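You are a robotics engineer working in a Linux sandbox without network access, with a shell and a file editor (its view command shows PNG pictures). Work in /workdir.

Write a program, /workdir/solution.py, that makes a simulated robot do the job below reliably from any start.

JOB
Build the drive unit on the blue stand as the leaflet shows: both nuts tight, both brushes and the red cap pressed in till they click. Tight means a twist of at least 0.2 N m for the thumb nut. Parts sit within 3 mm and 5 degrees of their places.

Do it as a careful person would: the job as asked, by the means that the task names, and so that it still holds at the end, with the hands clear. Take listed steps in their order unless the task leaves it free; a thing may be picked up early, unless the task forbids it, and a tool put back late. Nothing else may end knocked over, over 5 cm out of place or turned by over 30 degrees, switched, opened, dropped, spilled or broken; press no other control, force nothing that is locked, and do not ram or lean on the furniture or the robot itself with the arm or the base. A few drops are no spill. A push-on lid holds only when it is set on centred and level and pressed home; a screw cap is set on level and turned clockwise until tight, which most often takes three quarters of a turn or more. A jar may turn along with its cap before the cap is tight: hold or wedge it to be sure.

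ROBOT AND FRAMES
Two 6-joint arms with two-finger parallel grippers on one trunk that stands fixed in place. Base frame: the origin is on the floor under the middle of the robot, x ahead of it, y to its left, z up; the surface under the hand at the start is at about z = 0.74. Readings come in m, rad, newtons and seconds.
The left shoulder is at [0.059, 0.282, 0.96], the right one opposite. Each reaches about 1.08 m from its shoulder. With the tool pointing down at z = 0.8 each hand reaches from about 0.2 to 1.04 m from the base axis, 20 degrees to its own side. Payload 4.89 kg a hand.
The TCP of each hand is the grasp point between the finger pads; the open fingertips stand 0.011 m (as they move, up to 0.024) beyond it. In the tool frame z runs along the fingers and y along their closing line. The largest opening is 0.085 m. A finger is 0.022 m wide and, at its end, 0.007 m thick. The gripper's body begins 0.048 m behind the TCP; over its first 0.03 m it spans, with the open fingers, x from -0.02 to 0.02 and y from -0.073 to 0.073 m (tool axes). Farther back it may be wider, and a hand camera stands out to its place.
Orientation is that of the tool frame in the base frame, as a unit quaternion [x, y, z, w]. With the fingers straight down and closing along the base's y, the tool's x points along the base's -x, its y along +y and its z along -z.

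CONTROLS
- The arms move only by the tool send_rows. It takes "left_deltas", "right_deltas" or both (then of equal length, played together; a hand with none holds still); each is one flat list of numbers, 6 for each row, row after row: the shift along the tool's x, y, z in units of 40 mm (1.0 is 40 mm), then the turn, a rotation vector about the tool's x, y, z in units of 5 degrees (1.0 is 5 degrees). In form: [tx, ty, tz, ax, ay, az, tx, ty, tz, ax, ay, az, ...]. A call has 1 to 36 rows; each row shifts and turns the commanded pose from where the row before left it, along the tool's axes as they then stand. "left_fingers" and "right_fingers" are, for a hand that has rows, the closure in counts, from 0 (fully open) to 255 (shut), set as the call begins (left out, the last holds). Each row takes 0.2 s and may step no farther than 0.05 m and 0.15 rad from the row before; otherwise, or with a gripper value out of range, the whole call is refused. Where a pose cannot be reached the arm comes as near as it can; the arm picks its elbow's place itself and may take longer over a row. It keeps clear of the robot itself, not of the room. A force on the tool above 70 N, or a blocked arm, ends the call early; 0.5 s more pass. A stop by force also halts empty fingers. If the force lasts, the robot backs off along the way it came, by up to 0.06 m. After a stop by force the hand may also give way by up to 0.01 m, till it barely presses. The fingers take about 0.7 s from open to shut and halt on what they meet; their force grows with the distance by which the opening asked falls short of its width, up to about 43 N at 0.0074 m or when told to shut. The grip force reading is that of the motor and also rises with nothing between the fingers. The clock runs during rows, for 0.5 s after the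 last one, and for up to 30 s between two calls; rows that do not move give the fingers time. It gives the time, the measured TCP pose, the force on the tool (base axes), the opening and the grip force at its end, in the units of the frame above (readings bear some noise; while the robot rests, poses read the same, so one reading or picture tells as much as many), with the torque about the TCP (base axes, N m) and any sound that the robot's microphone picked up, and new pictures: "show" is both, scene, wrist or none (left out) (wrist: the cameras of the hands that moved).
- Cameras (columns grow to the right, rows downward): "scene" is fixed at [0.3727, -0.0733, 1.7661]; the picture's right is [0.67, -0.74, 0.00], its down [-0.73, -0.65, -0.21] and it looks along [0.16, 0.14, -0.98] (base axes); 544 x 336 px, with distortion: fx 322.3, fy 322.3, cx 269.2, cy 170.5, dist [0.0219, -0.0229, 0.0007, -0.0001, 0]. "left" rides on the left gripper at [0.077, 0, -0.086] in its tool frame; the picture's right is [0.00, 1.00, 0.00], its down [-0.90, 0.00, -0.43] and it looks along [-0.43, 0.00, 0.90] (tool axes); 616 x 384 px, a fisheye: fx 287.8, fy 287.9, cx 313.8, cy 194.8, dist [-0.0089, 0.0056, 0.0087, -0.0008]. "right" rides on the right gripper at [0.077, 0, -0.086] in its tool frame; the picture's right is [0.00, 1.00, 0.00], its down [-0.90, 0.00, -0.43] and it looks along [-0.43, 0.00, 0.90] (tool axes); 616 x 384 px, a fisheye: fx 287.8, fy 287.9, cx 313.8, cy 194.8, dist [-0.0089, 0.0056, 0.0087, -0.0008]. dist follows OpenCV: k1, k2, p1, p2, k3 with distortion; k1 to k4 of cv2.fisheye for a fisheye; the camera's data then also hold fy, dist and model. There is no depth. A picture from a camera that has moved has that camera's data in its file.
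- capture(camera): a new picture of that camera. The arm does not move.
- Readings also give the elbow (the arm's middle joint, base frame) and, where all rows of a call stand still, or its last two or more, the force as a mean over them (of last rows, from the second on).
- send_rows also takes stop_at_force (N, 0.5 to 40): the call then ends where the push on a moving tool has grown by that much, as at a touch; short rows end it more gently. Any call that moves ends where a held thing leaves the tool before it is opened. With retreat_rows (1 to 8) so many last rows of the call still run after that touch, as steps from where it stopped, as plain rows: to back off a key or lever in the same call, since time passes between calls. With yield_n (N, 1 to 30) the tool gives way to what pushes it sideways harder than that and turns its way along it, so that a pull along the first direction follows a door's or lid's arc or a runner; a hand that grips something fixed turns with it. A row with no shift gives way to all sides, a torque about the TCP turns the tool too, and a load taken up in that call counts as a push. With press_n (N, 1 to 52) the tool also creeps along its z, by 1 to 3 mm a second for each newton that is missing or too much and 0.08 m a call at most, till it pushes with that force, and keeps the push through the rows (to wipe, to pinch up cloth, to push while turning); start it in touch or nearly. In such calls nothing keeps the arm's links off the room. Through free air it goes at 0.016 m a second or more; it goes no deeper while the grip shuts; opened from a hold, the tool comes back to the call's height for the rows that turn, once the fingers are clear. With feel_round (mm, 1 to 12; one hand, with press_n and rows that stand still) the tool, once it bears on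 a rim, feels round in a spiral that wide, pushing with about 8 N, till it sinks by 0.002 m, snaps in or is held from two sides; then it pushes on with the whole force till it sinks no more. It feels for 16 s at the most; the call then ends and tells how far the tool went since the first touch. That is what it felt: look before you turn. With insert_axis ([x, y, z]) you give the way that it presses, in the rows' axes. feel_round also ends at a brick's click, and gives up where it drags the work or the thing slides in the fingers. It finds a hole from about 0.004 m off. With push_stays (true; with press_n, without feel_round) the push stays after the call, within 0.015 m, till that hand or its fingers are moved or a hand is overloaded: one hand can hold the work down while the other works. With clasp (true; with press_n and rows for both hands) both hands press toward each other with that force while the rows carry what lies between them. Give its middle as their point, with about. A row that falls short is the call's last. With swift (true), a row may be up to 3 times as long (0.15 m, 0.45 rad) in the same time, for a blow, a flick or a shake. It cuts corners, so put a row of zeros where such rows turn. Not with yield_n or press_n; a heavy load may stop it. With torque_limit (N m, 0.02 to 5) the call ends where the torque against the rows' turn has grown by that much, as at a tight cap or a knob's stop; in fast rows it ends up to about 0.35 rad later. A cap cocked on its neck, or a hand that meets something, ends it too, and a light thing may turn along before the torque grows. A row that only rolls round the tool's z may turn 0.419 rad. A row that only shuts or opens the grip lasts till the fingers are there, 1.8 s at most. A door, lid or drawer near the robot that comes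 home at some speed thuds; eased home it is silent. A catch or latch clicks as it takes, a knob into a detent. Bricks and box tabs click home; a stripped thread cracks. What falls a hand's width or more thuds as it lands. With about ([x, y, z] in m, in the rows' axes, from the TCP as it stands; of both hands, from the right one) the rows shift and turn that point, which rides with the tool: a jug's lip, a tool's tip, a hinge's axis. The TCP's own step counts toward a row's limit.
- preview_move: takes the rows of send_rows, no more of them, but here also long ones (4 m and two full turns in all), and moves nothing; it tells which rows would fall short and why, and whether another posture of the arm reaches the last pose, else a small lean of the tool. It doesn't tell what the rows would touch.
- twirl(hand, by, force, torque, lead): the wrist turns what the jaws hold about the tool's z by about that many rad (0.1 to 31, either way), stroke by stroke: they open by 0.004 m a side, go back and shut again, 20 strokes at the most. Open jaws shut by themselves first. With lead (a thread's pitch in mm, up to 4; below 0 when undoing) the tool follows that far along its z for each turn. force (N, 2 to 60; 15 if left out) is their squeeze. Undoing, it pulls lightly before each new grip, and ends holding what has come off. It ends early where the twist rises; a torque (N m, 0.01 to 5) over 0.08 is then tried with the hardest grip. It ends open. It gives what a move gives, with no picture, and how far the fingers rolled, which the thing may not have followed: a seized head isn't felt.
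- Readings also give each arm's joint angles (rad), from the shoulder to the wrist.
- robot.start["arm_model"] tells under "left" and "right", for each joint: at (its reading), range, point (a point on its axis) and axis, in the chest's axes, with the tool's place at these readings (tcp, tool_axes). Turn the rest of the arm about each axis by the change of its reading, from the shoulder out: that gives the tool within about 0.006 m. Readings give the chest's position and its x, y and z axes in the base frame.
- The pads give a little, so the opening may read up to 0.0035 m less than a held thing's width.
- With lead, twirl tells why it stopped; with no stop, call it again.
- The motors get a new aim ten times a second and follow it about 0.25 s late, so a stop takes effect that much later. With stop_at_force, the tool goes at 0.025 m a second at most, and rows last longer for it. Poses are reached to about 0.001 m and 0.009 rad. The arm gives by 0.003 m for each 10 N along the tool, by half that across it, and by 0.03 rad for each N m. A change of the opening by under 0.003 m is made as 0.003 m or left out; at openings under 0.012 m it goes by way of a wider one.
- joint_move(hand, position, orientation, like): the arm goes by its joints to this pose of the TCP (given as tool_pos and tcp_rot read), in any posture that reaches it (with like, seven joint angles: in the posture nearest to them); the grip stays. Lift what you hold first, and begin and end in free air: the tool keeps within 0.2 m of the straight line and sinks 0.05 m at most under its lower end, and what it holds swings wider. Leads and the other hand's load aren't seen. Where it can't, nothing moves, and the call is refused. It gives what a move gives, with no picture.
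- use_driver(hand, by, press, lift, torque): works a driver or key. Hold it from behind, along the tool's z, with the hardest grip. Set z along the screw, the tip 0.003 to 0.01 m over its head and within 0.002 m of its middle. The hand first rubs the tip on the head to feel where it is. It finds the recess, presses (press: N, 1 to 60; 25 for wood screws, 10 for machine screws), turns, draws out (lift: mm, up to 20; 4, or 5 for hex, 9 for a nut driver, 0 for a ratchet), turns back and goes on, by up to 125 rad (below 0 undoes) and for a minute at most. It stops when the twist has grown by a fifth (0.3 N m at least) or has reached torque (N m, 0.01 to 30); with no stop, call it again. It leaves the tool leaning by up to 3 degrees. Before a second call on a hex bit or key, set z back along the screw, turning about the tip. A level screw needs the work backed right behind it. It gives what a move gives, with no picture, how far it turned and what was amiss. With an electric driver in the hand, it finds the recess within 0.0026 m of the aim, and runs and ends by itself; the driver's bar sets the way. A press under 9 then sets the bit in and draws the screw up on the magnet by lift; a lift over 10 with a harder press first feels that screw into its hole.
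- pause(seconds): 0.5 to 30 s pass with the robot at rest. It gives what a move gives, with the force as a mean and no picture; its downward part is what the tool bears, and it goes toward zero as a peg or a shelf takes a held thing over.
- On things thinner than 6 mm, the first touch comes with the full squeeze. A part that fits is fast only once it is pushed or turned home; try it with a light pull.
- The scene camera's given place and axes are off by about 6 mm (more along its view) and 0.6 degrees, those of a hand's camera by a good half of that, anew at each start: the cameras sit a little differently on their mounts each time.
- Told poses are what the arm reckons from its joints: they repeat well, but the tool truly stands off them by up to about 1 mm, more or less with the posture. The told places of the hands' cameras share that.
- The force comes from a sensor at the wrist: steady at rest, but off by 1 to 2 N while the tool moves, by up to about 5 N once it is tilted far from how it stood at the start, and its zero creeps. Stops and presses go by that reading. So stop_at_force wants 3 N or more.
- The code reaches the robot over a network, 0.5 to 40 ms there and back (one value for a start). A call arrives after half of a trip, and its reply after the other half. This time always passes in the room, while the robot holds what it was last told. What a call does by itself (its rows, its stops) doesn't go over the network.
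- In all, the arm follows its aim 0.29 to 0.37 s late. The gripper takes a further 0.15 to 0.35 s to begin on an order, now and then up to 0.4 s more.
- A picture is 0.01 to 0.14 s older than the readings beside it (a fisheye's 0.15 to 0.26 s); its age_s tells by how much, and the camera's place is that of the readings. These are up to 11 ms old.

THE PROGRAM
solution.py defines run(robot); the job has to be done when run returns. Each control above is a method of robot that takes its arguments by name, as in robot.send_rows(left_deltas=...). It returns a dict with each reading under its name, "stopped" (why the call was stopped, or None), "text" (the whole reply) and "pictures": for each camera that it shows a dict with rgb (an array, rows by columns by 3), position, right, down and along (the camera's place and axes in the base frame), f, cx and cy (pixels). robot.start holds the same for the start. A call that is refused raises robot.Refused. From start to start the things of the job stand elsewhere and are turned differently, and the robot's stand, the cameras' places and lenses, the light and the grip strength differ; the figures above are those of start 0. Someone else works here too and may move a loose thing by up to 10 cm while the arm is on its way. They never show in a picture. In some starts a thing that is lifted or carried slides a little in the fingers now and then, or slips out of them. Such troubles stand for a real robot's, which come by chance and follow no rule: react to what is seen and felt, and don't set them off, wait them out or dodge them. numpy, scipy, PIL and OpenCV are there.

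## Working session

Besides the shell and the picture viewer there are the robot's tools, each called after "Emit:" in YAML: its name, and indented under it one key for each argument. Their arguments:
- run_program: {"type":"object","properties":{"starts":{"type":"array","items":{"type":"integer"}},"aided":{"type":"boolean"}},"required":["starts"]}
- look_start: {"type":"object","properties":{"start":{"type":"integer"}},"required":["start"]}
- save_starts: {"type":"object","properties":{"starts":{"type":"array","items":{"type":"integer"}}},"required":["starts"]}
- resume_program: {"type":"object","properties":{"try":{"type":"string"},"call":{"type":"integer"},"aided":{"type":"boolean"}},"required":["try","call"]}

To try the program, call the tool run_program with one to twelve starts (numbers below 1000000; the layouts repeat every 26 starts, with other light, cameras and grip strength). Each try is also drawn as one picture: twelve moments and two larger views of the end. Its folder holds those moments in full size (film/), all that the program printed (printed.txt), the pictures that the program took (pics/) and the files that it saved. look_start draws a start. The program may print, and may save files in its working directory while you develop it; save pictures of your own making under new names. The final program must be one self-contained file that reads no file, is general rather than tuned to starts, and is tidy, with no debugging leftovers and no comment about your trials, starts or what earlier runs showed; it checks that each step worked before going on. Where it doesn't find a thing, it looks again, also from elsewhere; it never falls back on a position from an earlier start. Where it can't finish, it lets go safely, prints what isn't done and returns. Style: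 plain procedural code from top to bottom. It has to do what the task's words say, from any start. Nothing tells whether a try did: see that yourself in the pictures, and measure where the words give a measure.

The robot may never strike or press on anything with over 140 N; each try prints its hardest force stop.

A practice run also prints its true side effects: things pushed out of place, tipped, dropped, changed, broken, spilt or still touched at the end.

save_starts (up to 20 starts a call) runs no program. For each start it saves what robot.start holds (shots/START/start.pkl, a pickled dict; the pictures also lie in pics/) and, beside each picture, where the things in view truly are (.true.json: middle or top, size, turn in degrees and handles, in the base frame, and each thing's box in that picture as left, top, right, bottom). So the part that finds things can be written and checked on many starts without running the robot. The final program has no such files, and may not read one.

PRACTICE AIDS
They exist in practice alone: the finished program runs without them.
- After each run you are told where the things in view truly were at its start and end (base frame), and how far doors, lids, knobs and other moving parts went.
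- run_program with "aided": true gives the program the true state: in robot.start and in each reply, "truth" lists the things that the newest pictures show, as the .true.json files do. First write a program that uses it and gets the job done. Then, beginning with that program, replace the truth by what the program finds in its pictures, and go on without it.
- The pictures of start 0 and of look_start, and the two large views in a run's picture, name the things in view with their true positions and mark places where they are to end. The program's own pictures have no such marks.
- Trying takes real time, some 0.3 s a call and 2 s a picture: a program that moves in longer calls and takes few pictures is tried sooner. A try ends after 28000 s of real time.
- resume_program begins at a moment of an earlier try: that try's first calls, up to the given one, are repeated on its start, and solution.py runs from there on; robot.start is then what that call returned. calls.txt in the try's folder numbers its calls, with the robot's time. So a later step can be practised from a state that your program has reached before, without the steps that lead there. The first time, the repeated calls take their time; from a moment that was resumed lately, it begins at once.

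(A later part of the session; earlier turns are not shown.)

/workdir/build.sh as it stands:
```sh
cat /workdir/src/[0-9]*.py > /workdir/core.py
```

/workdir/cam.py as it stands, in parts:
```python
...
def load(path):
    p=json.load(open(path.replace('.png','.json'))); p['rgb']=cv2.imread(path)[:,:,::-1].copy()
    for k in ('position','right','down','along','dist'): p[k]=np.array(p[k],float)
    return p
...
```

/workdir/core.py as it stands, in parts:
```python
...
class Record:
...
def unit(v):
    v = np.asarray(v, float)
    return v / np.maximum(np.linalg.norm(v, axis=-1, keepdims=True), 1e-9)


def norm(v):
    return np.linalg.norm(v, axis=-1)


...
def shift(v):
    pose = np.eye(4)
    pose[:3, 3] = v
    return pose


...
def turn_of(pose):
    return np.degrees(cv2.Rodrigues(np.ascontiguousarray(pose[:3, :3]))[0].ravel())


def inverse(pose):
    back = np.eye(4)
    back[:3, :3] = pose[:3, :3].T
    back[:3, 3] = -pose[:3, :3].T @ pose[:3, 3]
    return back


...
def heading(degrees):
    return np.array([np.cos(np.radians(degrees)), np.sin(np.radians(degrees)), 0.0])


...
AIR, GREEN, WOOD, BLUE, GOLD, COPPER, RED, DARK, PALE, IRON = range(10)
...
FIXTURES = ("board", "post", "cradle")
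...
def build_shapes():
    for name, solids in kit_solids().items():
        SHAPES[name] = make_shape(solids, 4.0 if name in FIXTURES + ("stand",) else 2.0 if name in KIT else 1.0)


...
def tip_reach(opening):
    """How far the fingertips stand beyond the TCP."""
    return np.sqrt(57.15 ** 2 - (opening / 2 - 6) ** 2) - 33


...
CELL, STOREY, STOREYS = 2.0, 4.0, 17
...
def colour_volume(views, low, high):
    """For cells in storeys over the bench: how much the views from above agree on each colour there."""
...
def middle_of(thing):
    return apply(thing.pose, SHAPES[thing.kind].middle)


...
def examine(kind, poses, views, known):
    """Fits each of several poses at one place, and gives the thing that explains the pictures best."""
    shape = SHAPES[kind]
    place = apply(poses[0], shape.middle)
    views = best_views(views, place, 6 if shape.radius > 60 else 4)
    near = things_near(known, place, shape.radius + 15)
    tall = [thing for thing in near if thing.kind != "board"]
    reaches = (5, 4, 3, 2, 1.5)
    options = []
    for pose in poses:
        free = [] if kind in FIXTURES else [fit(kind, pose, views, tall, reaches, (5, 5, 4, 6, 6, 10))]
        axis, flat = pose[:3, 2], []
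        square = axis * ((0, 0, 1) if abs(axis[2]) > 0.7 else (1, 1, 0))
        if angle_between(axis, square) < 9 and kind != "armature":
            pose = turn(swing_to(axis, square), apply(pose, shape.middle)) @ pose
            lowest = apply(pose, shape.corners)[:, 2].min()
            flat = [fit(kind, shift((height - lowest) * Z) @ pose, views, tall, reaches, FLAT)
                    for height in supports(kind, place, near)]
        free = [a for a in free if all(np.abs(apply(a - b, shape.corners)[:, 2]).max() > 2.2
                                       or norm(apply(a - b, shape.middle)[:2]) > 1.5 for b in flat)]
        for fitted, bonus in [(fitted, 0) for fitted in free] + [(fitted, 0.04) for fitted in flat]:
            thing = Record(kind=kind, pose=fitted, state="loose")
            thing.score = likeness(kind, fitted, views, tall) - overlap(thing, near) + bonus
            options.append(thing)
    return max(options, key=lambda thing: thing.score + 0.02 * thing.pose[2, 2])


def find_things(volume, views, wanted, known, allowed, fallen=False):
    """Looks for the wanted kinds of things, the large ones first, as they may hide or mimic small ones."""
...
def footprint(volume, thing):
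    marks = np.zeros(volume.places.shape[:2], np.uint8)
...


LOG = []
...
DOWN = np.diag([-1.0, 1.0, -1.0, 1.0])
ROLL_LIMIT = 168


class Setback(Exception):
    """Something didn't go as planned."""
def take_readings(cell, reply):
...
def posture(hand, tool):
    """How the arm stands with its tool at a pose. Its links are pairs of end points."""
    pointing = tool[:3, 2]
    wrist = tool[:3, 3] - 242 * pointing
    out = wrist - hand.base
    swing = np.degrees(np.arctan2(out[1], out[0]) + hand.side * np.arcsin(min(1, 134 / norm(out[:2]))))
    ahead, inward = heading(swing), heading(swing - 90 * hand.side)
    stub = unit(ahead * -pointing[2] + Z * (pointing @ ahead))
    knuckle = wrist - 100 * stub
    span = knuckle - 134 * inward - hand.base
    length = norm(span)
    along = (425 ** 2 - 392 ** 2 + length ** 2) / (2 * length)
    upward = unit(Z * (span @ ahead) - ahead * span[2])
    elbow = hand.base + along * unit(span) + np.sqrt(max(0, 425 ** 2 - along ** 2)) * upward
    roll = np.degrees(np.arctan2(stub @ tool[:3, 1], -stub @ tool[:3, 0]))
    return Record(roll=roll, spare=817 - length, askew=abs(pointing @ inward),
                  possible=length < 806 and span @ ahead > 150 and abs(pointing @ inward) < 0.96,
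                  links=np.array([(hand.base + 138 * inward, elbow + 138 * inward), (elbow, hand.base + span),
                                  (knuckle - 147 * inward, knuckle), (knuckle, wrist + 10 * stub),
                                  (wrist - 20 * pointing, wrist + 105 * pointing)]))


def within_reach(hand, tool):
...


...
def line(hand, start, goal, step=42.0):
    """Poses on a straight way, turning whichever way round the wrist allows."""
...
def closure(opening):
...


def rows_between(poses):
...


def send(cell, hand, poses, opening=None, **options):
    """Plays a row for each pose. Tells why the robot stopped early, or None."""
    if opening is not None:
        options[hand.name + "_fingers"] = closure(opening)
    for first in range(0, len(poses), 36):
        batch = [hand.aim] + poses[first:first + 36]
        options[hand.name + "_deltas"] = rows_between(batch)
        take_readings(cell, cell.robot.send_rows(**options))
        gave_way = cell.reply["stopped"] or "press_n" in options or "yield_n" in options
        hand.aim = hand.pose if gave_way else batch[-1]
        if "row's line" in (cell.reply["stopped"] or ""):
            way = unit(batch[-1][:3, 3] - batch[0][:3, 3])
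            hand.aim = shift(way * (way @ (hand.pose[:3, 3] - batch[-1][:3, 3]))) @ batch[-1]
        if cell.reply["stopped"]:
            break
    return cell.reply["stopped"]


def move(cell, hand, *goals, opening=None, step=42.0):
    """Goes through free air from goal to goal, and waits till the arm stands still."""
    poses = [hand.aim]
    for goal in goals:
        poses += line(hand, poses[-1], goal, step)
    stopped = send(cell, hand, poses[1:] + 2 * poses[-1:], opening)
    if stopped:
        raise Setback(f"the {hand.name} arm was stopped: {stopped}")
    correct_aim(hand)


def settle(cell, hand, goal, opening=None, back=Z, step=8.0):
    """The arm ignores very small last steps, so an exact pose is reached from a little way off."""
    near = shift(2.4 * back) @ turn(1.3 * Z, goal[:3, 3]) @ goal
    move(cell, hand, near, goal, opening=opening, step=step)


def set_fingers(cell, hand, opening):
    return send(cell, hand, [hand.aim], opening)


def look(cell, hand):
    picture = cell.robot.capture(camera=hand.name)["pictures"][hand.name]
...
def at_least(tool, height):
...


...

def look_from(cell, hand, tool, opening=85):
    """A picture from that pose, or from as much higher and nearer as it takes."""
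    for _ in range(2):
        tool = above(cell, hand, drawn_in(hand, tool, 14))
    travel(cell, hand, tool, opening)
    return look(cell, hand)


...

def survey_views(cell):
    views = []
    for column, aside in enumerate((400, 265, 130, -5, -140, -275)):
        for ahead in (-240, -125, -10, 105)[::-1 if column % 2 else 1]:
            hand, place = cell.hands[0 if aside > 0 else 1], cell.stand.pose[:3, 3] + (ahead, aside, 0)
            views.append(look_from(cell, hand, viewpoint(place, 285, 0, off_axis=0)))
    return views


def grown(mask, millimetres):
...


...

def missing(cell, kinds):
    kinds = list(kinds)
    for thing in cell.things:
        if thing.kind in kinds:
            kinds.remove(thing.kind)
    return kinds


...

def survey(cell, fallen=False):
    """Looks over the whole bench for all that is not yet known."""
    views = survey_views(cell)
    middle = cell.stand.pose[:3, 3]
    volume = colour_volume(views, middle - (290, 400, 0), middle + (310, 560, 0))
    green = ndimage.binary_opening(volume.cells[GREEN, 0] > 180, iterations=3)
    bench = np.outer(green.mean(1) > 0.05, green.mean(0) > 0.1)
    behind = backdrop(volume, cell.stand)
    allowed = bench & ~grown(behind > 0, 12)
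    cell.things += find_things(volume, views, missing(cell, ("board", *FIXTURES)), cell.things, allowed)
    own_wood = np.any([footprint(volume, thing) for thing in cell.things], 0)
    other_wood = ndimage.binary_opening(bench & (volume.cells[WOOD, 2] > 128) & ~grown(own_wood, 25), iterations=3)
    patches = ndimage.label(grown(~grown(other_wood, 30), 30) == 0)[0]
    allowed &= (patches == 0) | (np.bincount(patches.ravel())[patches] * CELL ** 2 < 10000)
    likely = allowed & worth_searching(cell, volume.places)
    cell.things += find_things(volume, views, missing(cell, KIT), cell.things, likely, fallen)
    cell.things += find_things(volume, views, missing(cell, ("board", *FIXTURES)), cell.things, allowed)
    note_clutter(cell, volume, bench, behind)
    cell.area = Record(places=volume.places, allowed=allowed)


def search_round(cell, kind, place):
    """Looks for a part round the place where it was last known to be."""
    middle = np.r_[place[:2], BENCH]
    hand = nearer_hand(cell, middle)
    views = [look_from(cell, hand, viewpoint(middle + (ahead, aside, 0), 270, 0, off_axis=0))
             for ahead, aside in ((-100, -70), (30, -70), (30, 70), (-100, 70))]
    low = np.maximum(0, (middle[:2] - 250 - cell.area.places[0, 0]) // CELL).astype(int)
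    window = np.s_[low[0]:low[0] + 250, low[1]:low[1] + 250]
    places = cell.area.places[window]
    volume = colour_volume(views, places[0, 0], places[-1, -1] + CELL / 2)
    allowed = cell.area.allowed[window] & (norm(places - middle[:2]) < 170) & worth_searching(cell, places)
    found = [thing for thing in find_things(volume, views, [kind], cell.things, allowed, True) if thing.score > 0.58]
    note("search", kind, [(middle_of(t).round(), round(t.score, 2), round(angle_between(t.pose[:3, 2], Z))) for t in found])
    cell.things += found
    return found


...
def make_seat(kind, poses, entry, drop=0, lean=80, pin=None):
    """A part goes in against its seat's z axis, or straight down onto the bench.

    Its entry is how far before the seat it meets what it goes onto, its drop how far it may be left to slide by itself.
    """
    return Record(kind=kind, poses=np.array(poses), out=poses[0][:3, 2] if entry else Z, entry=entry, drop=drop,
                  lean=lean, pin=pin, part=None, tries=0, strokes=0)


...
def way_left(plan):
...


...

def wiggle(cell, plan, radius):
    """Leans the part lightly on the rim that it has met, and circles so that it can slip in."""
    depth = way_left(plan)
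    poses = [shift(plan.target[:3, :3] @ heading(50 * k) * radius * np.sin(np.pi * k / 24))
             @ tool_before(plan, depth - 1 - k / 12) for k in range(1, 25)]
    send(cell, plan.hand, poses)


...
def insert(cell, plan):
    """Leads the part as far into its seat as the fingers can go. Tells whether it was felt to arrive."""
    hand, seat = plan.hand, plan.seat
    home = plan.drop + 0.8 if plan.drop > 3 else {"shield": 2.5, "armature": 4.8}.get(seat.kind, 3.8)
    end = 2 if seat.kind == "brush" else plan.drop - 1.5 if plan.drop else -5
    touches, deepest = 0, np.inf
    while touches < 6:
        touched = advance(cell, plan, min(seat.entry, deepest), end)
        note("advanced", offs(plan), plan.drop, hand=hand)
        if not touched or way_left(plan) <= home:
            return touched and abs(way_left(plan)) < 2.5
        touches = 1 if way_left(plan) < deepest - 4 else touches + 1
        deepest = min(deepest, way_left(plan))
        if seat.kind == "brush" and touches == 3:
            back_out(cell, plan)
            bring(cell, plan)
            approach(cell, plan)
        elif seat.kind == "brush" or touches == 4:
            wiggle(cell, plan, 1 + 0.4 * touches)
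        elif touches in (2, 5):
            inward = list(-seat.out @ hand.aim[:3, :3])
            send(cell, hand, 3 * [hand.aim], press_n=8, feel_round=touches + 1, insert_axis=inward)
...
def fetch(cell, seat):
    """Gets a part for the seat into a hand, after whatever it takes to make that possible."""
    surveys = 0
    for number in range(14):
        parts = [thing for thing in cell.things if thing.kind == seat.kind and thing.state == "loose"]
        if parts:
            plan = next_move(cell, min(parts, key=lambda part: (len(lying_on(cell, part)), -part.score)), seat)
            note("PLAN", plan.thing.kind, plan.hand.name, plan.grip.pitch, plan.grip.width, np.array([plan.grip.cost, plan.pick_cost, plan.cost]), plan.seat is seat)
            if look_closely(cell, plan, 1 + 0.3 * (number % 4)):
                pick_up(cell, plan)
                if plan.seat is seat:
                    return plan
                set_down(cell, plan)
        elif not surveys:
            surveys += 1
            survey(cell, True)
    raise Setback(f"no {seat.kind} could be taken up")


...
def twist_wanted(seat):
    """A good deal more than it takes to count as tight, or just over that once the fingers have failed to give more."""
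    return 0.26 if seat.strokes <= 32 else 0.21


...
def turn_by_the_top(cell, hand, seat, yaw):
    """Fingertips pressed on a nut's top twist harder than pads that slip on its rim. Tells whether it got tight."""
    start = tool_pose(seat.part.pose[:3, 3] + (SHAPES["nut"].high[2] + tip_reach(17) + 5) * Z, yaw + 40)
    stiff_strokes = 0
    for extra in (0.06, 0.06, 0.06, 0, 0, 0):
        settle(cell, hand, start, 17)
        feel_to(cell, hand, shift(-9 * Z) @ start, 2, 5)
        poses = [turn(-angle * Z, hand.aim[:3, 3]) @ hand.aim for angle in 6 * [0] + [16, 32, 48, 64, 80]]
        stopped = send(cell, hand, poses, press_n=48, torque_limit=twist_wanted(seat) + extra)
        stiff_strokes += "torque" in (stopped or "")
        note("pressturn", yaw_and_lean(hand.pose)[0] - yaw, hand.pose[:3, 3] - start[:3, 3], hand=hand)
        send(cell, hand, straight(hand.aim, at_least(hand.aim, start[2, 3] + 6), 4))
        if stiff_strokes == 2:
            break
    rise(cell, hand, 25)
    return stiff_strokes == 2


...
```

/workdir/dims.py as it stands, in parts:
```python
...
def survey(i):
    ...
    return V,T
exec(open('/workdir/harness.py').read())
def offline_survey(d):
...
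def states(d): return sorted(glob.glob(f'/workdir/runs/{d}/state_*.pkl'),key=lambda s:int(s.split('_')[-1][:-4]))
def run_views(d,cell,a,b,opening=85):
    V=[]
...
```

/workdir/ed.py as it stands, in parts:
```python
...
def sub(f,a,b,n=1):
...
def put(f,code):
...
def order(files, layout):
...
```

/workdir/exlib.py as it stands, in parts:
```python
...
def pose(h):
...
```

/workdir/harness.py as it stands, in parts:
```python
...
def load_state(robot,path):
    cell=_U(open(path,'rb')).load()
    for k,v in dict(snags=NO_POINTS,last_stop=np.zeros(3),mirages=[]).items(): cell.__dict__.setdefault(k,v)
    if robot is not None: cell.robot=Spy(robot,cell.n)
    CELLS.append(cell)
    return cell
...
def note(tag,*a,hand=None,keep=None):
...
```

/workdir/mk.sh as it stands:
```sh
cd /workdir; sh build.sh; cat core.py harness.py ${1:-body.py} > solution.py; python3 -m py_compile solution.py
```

```bash
cd /workdir; python3 - <<'E'
from ed import *
sub(60,'ROLL_LIMIT = 168\n','ROLL_LIMIT = 168\nOUT_OF_REACH = "out of reach"\n')
sub(60,'''    return Record(roll=roll, spare=817 - length, askew=abs(pointing @ inward),
                  possible=length < 806 and span @ ahead > 150 and abs(pointing @ inward) < 0.96,
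''','''    off_the_trunk = all(point[0] > 220 or hand.side * point[1] > 330 for point in (wrist, knuckle))
    return Record(roll=roll, spare=817 - length, askew=abs(pointing @ inward),
                  possible=185 < length < 806 and span @ ahead > 150 and abs(pointing @ inward) < 0.96 and off_the_trunk,
''')
sub(60,'''    off_the_trunk = all(''','''    askew = abs(pointing @ inward)
    off_the_trunk = all(''');sub(60,'askew=abs(pointing @ inward),','askew=askew,');sub(60,'and abs(pointing @ inward) < 0.96','and askew < 0.96')
put(60,'''
def send(cell, hand, poses, opening=None, **options):
    """Plays a row for each pose. Tells why the robot stopped early, or None."""
    if opening is not None:
        options[hand.name + "_fingers"] = closure(opening)
    for first in range(0, len(poses), 36):
        batch = [hand.aim] + poses[first:first + 36]
        options[hand.name + "_deltas"] = rows_between(batch)
        take_readings(cell, cell.robot.send_rows(**options))
        stopped = cell.reply["stopped"] or (OUT_OF_REACH if OUT_OF_REACH in cell.reply["text"] else "")
        hand.aim = hand.pose if stopped or "press_n" in options else batch[-1]
        if "row's line" in stopped:
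            way = unit(batch[-1][:3, 3] - batch[0][:3, 3])
            hand.aim = shift(way * (way @ (hand.pose[:3, 3] - batch[-1][:3, 3]))) @ batch[-1]
        if stopped:
            return stopped
    return None


def move(cell, hand, *goals, opening=None, step=42.0):
    """Goes through free air from goal to goal, leaving out any that is out of reach, and waits till the arm is still."""
    while goals:
        poses = [hand.aim]
        for goal in goals:
            poses += line(hand, poses[-1], goal, step)
        stopped = send(cell, hand, poses[1:] + 2 * poses[-1:], opening)
        if stopped and stopped != OUT_OF_REACH:
            raise Setback(f"the {hand.name} arm was stopped: {stopped}")
        note(stopped, "stroke", "OUT OF REACH", goals[-1][:3, 3], hand.pose[:3, 3], hand=hand)
        reached = np.argmin([norm((goal - hand.pose)[:3, 3]) for goal in goals])
        goals = goals[reached + 1:] if stopped else ()
    correct_aim(hand)


def correct_aim(hand):
    """Rows are steps from the last aim, so small errors add up unless the aim is drawn toward the readings."""
    drift = hand.pose[:3, 3] - hand.aim[:3, 3]
    hand.aim = shift(drift * np.clip(1 - 0.7 / max(norm(drift), 0.1), 0.1, 1)) @ hand.aim
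    if norm(turn_of(hand.pose @ inverse(hand.aim))) > 2.5:
        note("AIM TURNED", turn_of(hand.pose @ inverse(hand.aim)), hand=hand)
        hand.aim = hand.pose
''')
sub(60,'leaving out any that is out of reach, and waits till the arm is still.','leaving out any that is out of reach, and comes to rest.')
order([60],{60:'take_readings make_cell posture within_reach tool_pose yaw_and_lean line closure rows_between send correct_aim move settle set_fingers look viewpoint'})
# survey
sub(70,'''def survey_views(cell):
    views = []
''','''def survey_views(cell):
    """Pictures of the whole bench, from other places each time."""
    views, middle = [], cell.stand.pose[:3, 3] + 40 * min(cell.surveys, 1) * heading(110 * cell.surveys)
    cell.surveys += 1
''')
sub(70,'cell.stand.pose[:3, 3] + (ahead, aside, 0)','middle + (ahead, aside, 0)')
sub(60,'mirages=[])','mirages=[], surveys=0)');sub('harness.py','mirages=[])','mirages=[],surveys=1)')
sub(70,'''def survey(cell, fallen=False):
    """Looks over the whole bench for all that is not yet known."""
    views = survey_views(cell)
''','''def survey(cell, afresh=True):
    """Looks over the whole bench: for all loose things afresh, or just for missing parts, however they have fallen."""
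    views = survey_views(cell)
    if afresh:
        cell.things = [thing for thing in cell.things if thing.state != "loose"]
''')
sub(70,'cell.things, likely, fallen)','cell.things, likely, fallen=not afresh)')
sub(70,'''    cell.things += find_things(volume, views, missing(cell, ("board", *FIXTURES)), cell.things, allowed)
    own_wood = np.any([footprint(volume, thing) for thing in cell.things], 0)
    other_wood = ndimage.binary_opening(bench & (volume.cells[WOOD, 2] > 128) & ~grown(own_wood, 25), iterations=3)
    patches = ndimage.label(grown(~grown(other_wood, 30), 30) == 0)[0]
    allowed &= (patches == 0) | (np.bincount(patches.ravel())[patches] * CELL ** 2 < 10000)
''','''    by_the_stand = allowed & (norm(volume.places - middle[:2]) < 360)
    cell.things += find_things(volume, views, missing(cell, ("board", *FIXTURES)), cell.things, by_the_stand)
    allowed &= ~other_kits(cell, volume, bench)
''')
sub(70,'''FIXTURES)), cell.things, allowed)
    note_clutter''','''FIXTURES)), cell.things, by_the_stand)
    note_clutter''')
sub(70,'def missing(','''def other_kits(cell, volume, bench):
    """The cells of large wooden boards far from the stand, whose parts belong to other kits."""
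    own = np.any([footprint(volume, thing) for thing in cell.things], 0)
    wood = ndimage.binary_opening(bench & (volume.cells[WOOD, 2] > 128) & ~grown(own, 25), iterations=3)
    patches, count = ndimage.label(~grown(~grown(wood, 30), 30))
    boards = [number for number in range(1, count + 1) if np.sum(patches == number) * CELL ** 2 > 10000
              and norm(volume.places[patches == number].mean(0) - cell.stand.pose[:2, 3]) > 360]
    return np.isin(patches, boards)


def missing(''')
sub(85,'''    surveys = 0
    for number''','''    surveyed = False
    for number''')
sub(85,'''        elif not surveys:
            surveys += 1
            survey(cell, True)''','''        elif not surveyed:
            surveyed, seat.surveys = True, seat.surveys + 1
            survey(cell, afresh=seat.surveys % 2 == 0)''')
sub(78,'tries=0, strokes=0','tries=0, surveys=0, strokes=0')
sub(45,'    reaches = (5, 4, 3, 2, 1.5)\n','    reaches = (12, 8, 5, 3, 2, 1.5) if kind == "board" else (5, 4, 3, 2, 1.5)\n')
sub(85,'''    home = plan.drop + 0.8 if plan.drop > 3 else {"shield": 2.5, "armature": 4.8}.get(seat.kind, 3.8)
''','''    home = max(plan.drop + (0.8 if seat.kind == "bearing" else 2.5), {"shield": 2.5, "armature": 4.8}.get(seat.kind, 3.8))
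''')
sub(85,'''    home = max(plan.drop + (0.8 if seat.kind == "bearing" else 2.5), {"shield": 2.5, "armature": 4.8}.get(seat.kind, 3.8))
''','''    home = max(plan.drop + (0.8 if seat.kind == "bearing" else 2.5),
               {"shield": 2.5, "armature": 4.8}.get(seat.kind, 3.8))
''')
sub(87,'tip_reach(17)','tip_reach(13)');sub(87,'start, 17)','start, 13)')
sub(87,'''at_least(hand.aim, start[2, 3] + 6), 4))''','''at_least(hand.aim, start[2, 3] + 6), 4), 35 if slid_off else None)''')
sub(87,'''        stiff_strokes += "torque" in (stopped or "")
''','''        slid_off = hand.opening > 20
        stiff_strokes += "torque" in (stopped or "")
''')
sub(87,'seat.strokes <= 32','seat.strokes <= 36')
E
python3 strip.py; cat t12.py; python3 - <<'E'
from dims import *
build_shapes()
cell=load_state(None,'runs/030_start114/state_266.pkl')
D=[]
for d in glob.glob('runs/03*_start*/R.pkl'): D+=pickle.load(open(d,'rb'))
import collections
print(collections.Counter((within_reach(cell.hands[n=='right'],t),'short' in s and 'joint 3' not in s) for n,t,s in D))
for i in range(26):
    c=load_state(None,f'cells/{i}.pkl');print(i,[int(norm(middle_of(t)[:2]-c.stand.pose[:2,3])) for t in c.things if t.kind in FIXTURES],end='; ')
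E
```

```text
unused globals {'run'}
2230 lines; long: []
from dims import *
import sys
build_shapes()
for i in map(int,sys.argv[1:]):
    V,T=survey(i);cell=load_state(None,'s20_78.pkl');cell.stand=Record(kind='stand',pose=T[0][1],state='fixed');cell.things=[cell.stand];core.survey_views=lambda c:V;core.LOG.clear();t=time.time()
    core.survey(cell);out=[];F=cell.things
    for k,p,m in T[1:]:
        c=apply(p,SHAPES[k].middle);f=min([f for f in F if f.kind==k],key=lambda f:norm(middle_of(f)-c),default=None)
        if f is None: out.append(f'MISS {k}');continue
        d=norm(middle_of(f)-c);a=angle_between(p[:3,2],f.pose[:3,2])
        if k not in('nut','armature','fan','bracket'): a=min(a,180-a)
        if d>3.5 or a>12: out.append(f'{k}@{c[:2].round()} d{d:.0f} a{a:.0f} s{f.score:.2f} true{likeness(k,p,best_views(V,c,4)):.2f}')
    print(i,f'{time.time()-t:.0f}s',out,missing(cell,KIT),[f'{f.kind} {f.score:.2f}' for f in F[1:] if f.score<0.6],flush=True)
    cell.robot=None;cell.n=0;_P=globals().get('_P') or __import__('dims')._P;_P(open(f'cells/{i}.pkl','wb')).dump(cell)
Counter({(np.True_, False): 625, (np.False_, False): 26, (np.False_, True): 8, (np.True_, True): 1})
0 [239, 217, 286, 176]; 1 [221, 214, 285, 176]; 2 [214, 215, 302, 171]; 3 [224, 215, 286, 205]; 4 [233, 215, 289, 172]; 5 [236, 223, 331, 170]; 6 [207, 215, 286, 161]; 7 [214, 216, 288, 178]; 8 [211, 198, 287, 180]; 9 [255, 197, 285, 181]; 10 [215, 216, 286, 177]; 11 [209, 218, 287, 178]; 12 [239, 214, 286, 177]; 13 [230, 226, 287, 200]; 14 [214, 206, 286, 188]; 15 [200, 192, 296, 151]; 16 [259, 213, 285, 176]; 17 [215, 209, 328, 171]; 18 [176, 211, 286, 166]; 19 [238, 211, 321, 195]; 20 [216, 222, 277, 165]; 21 [225, 192, 286, 178]; 22 [214, 216, 287, 178]; 23 [205, 202, 293, 146]; 24 [248, 229,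 305, 172]; 25 [215, 207, 286, 177]; 
```

```bash
cd /workdir; python3 - <<'E'
from ed import *
sub(70,'< 360)','< KIT_RADIUS)');sub(70,'> 360]','> KIT_RADIUS]');sub(70,'def look_from(','KIT_RADIUS = 400\n\n\ndef look_from(')
E
cat > t25.py <<'E'
from dims import *
import sys
build_shapes();rng=np.random.default_rng(0)
for d in sys.argv[1:]:
    cell=load_state(None,states(d)[0]);ns=sorted(int(os.path.basename(f).split('_')[0]) for f in glob.glob(f'runs/{d}/pics/*.png'))[3:]
    V=run_views(d,cell,ns[13],ns[36]);out=[]
    for k in range(4):
        m=cell.stand.pose[:3,3]+np.r_[rng.uniform(-3,3,2),0] if k else cell.stand.pose[:3,3]-(1,1,0)
        vol=colour_volume(V,m-(290,400,0),m+(310,560,0));core.LOG.clear()
        F=find_things(vol,V,['board',*FIXTURES],[cell.stand],norm(vol.places-m[:2])<400)
        out.append(' '.join(f'{t.score:.2f}' for t in F))
        if k==0 and '114' in d: print([(middle_of(t).round(),round(t.score,2)) for t in core.LOG[0][1]])
    print(d,' | '.join(out),flush=True)
E
python3 t25.py 030_start114 030_start118 029_start45 029_start107 > /tmp/a1 & sleep 2; python3 t25.py 030_start120 030_start121 029_start113 029_start116 > /tmp/a2; wait; cat /tmp/a1 /tmp/a2; cat all11.sh
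```

```text
[(array([484., 249., 744.]), np.float64(0.92)), (array([ 499., -156.,  744.]), np.float64(0.89))]
030_start114 0.92 0.89 0.93 0.76 | 0.92 0.89 0.93 0.76 | 0.92 0.89 0.93 0.76 | 0.92 0.89 0.93 0.76
030_start118 0.93 0.92 0.93 0.57 | 0.93 0.93 0.93 0.57 | 0.93 0.92 0.93 0.57 | 0.93 0.92 0.93 0.57
029_start45 0.91 0.90 0.83 0.76 | 0.91 0.90 0.83 0.76 | 0.91 0.90 0.83 0.76 | 0.91 0.90 0.83 0.76
029_start107 0.93 0.92 0.93 0.56 | 0.93 0.92 0.93 0.56 | 0.94 0.92 0.93 0.56 | 0.93 0.92 0.93 0.56
030_start120 0.93 0.90 0.91 0.93 | 0.93 0.90 0.91 0.93 | 0.93 0.90 0.91 0.93 | 0.93 0.90 0.91 0.93
030_start121 0.92 0.92 0.71 0.66 | 0.92 0.92 0.71 0.66 | 0.92 0.92 0.71 0.66 | 0.92 0.92 0.71 0.66
029_start113 0.92 0.89 0.91 0.62 | 0.92 0.90 0.91 0.62 | 0.92 0.90 0.91 0.62 | 0.92 0.90 0.91 0.62
029_start116 0.92 0.90 0.88 0.89 | 0.92 0.90 0.88 0.89 | 0.92 0.90 0.88 0.89 | 0.92 0.90 0.88 0.89
cd /workdir; sh build.sh; (python3 t11.py $(seq 0 2 25) > /tmp/a.txt 2>&1 & sleep 2; python3 t11.py $(seq 1 2 25) > /tmp/b.txt 2>&1; wait); sort -s -n /tmp/a.txt /tmp/b.txt
```

```bash
cd /workdir; python3 - <<'E'
from ed import *
sub(85,'    touches, deepest = 0, np.inf\n','    touches, deepest, rest = 0, np.inf, hand.force\n')
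sub(85,'''        deepest = min(deepest, way_left(plan))
        if seat.kind == "brush" and touches == 3:''','''        deepest, push = min(deepest, way_left(plan)), (hand.force - rest) * (1, 1, 0)
        if touches == 1 and "sleeve" in seat.kind and deepest < seat.entry - 8 and norm(push) > 1.2:
            give_way(hand, push)
        elif seat.kind == "brush" and touches == 3:''')
sub(85,'def wiggle(','''def give_way(hand, push):
    """A part that rubs on its rod sits a little aside in the hand, away from the push."""
    hand.grip = shift(-0.6 * unit(push) @ hand.pose[:3, :3]) @ hand.grip


def wiggle(''')
E
python3 strip.py; sh mk.sh; python3 t11.py 10 22 > /tmp/a1 & sleep 2; python3 t11.py 23 2 > /tmp/a2; wait; cat /tmp/a1 /tmp/a2; cat /tmp/a.txt /tmp/b.txt | sort -s -n > /tmp/old11.txt; nohup sh -c 'nice python3 t12.py $(seq 0 25) > /tmp/s12.txt 2>&1; nice python3 t11.py $(seq 0 25) > /tmp/new11.txt 2>&1' >/dev/null 2>&1 &
```

```text
unused globals {'run'}
2240 lines; long: []
10 27s CLEAR long sleeve [-5. 34.] p30 w13 c1.7; long sleeve l p-75 w13 lean15 c0.5/4.1
22 25s collar r p60 w18 lean46 c1.7/4.2
23 35s ASIDE(armature) bracket l p0 w56 lean14 c1.4/0.0
2 22s ASIDE(armature) armature r p-105 w39 lean16 c0.7/1.0
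```

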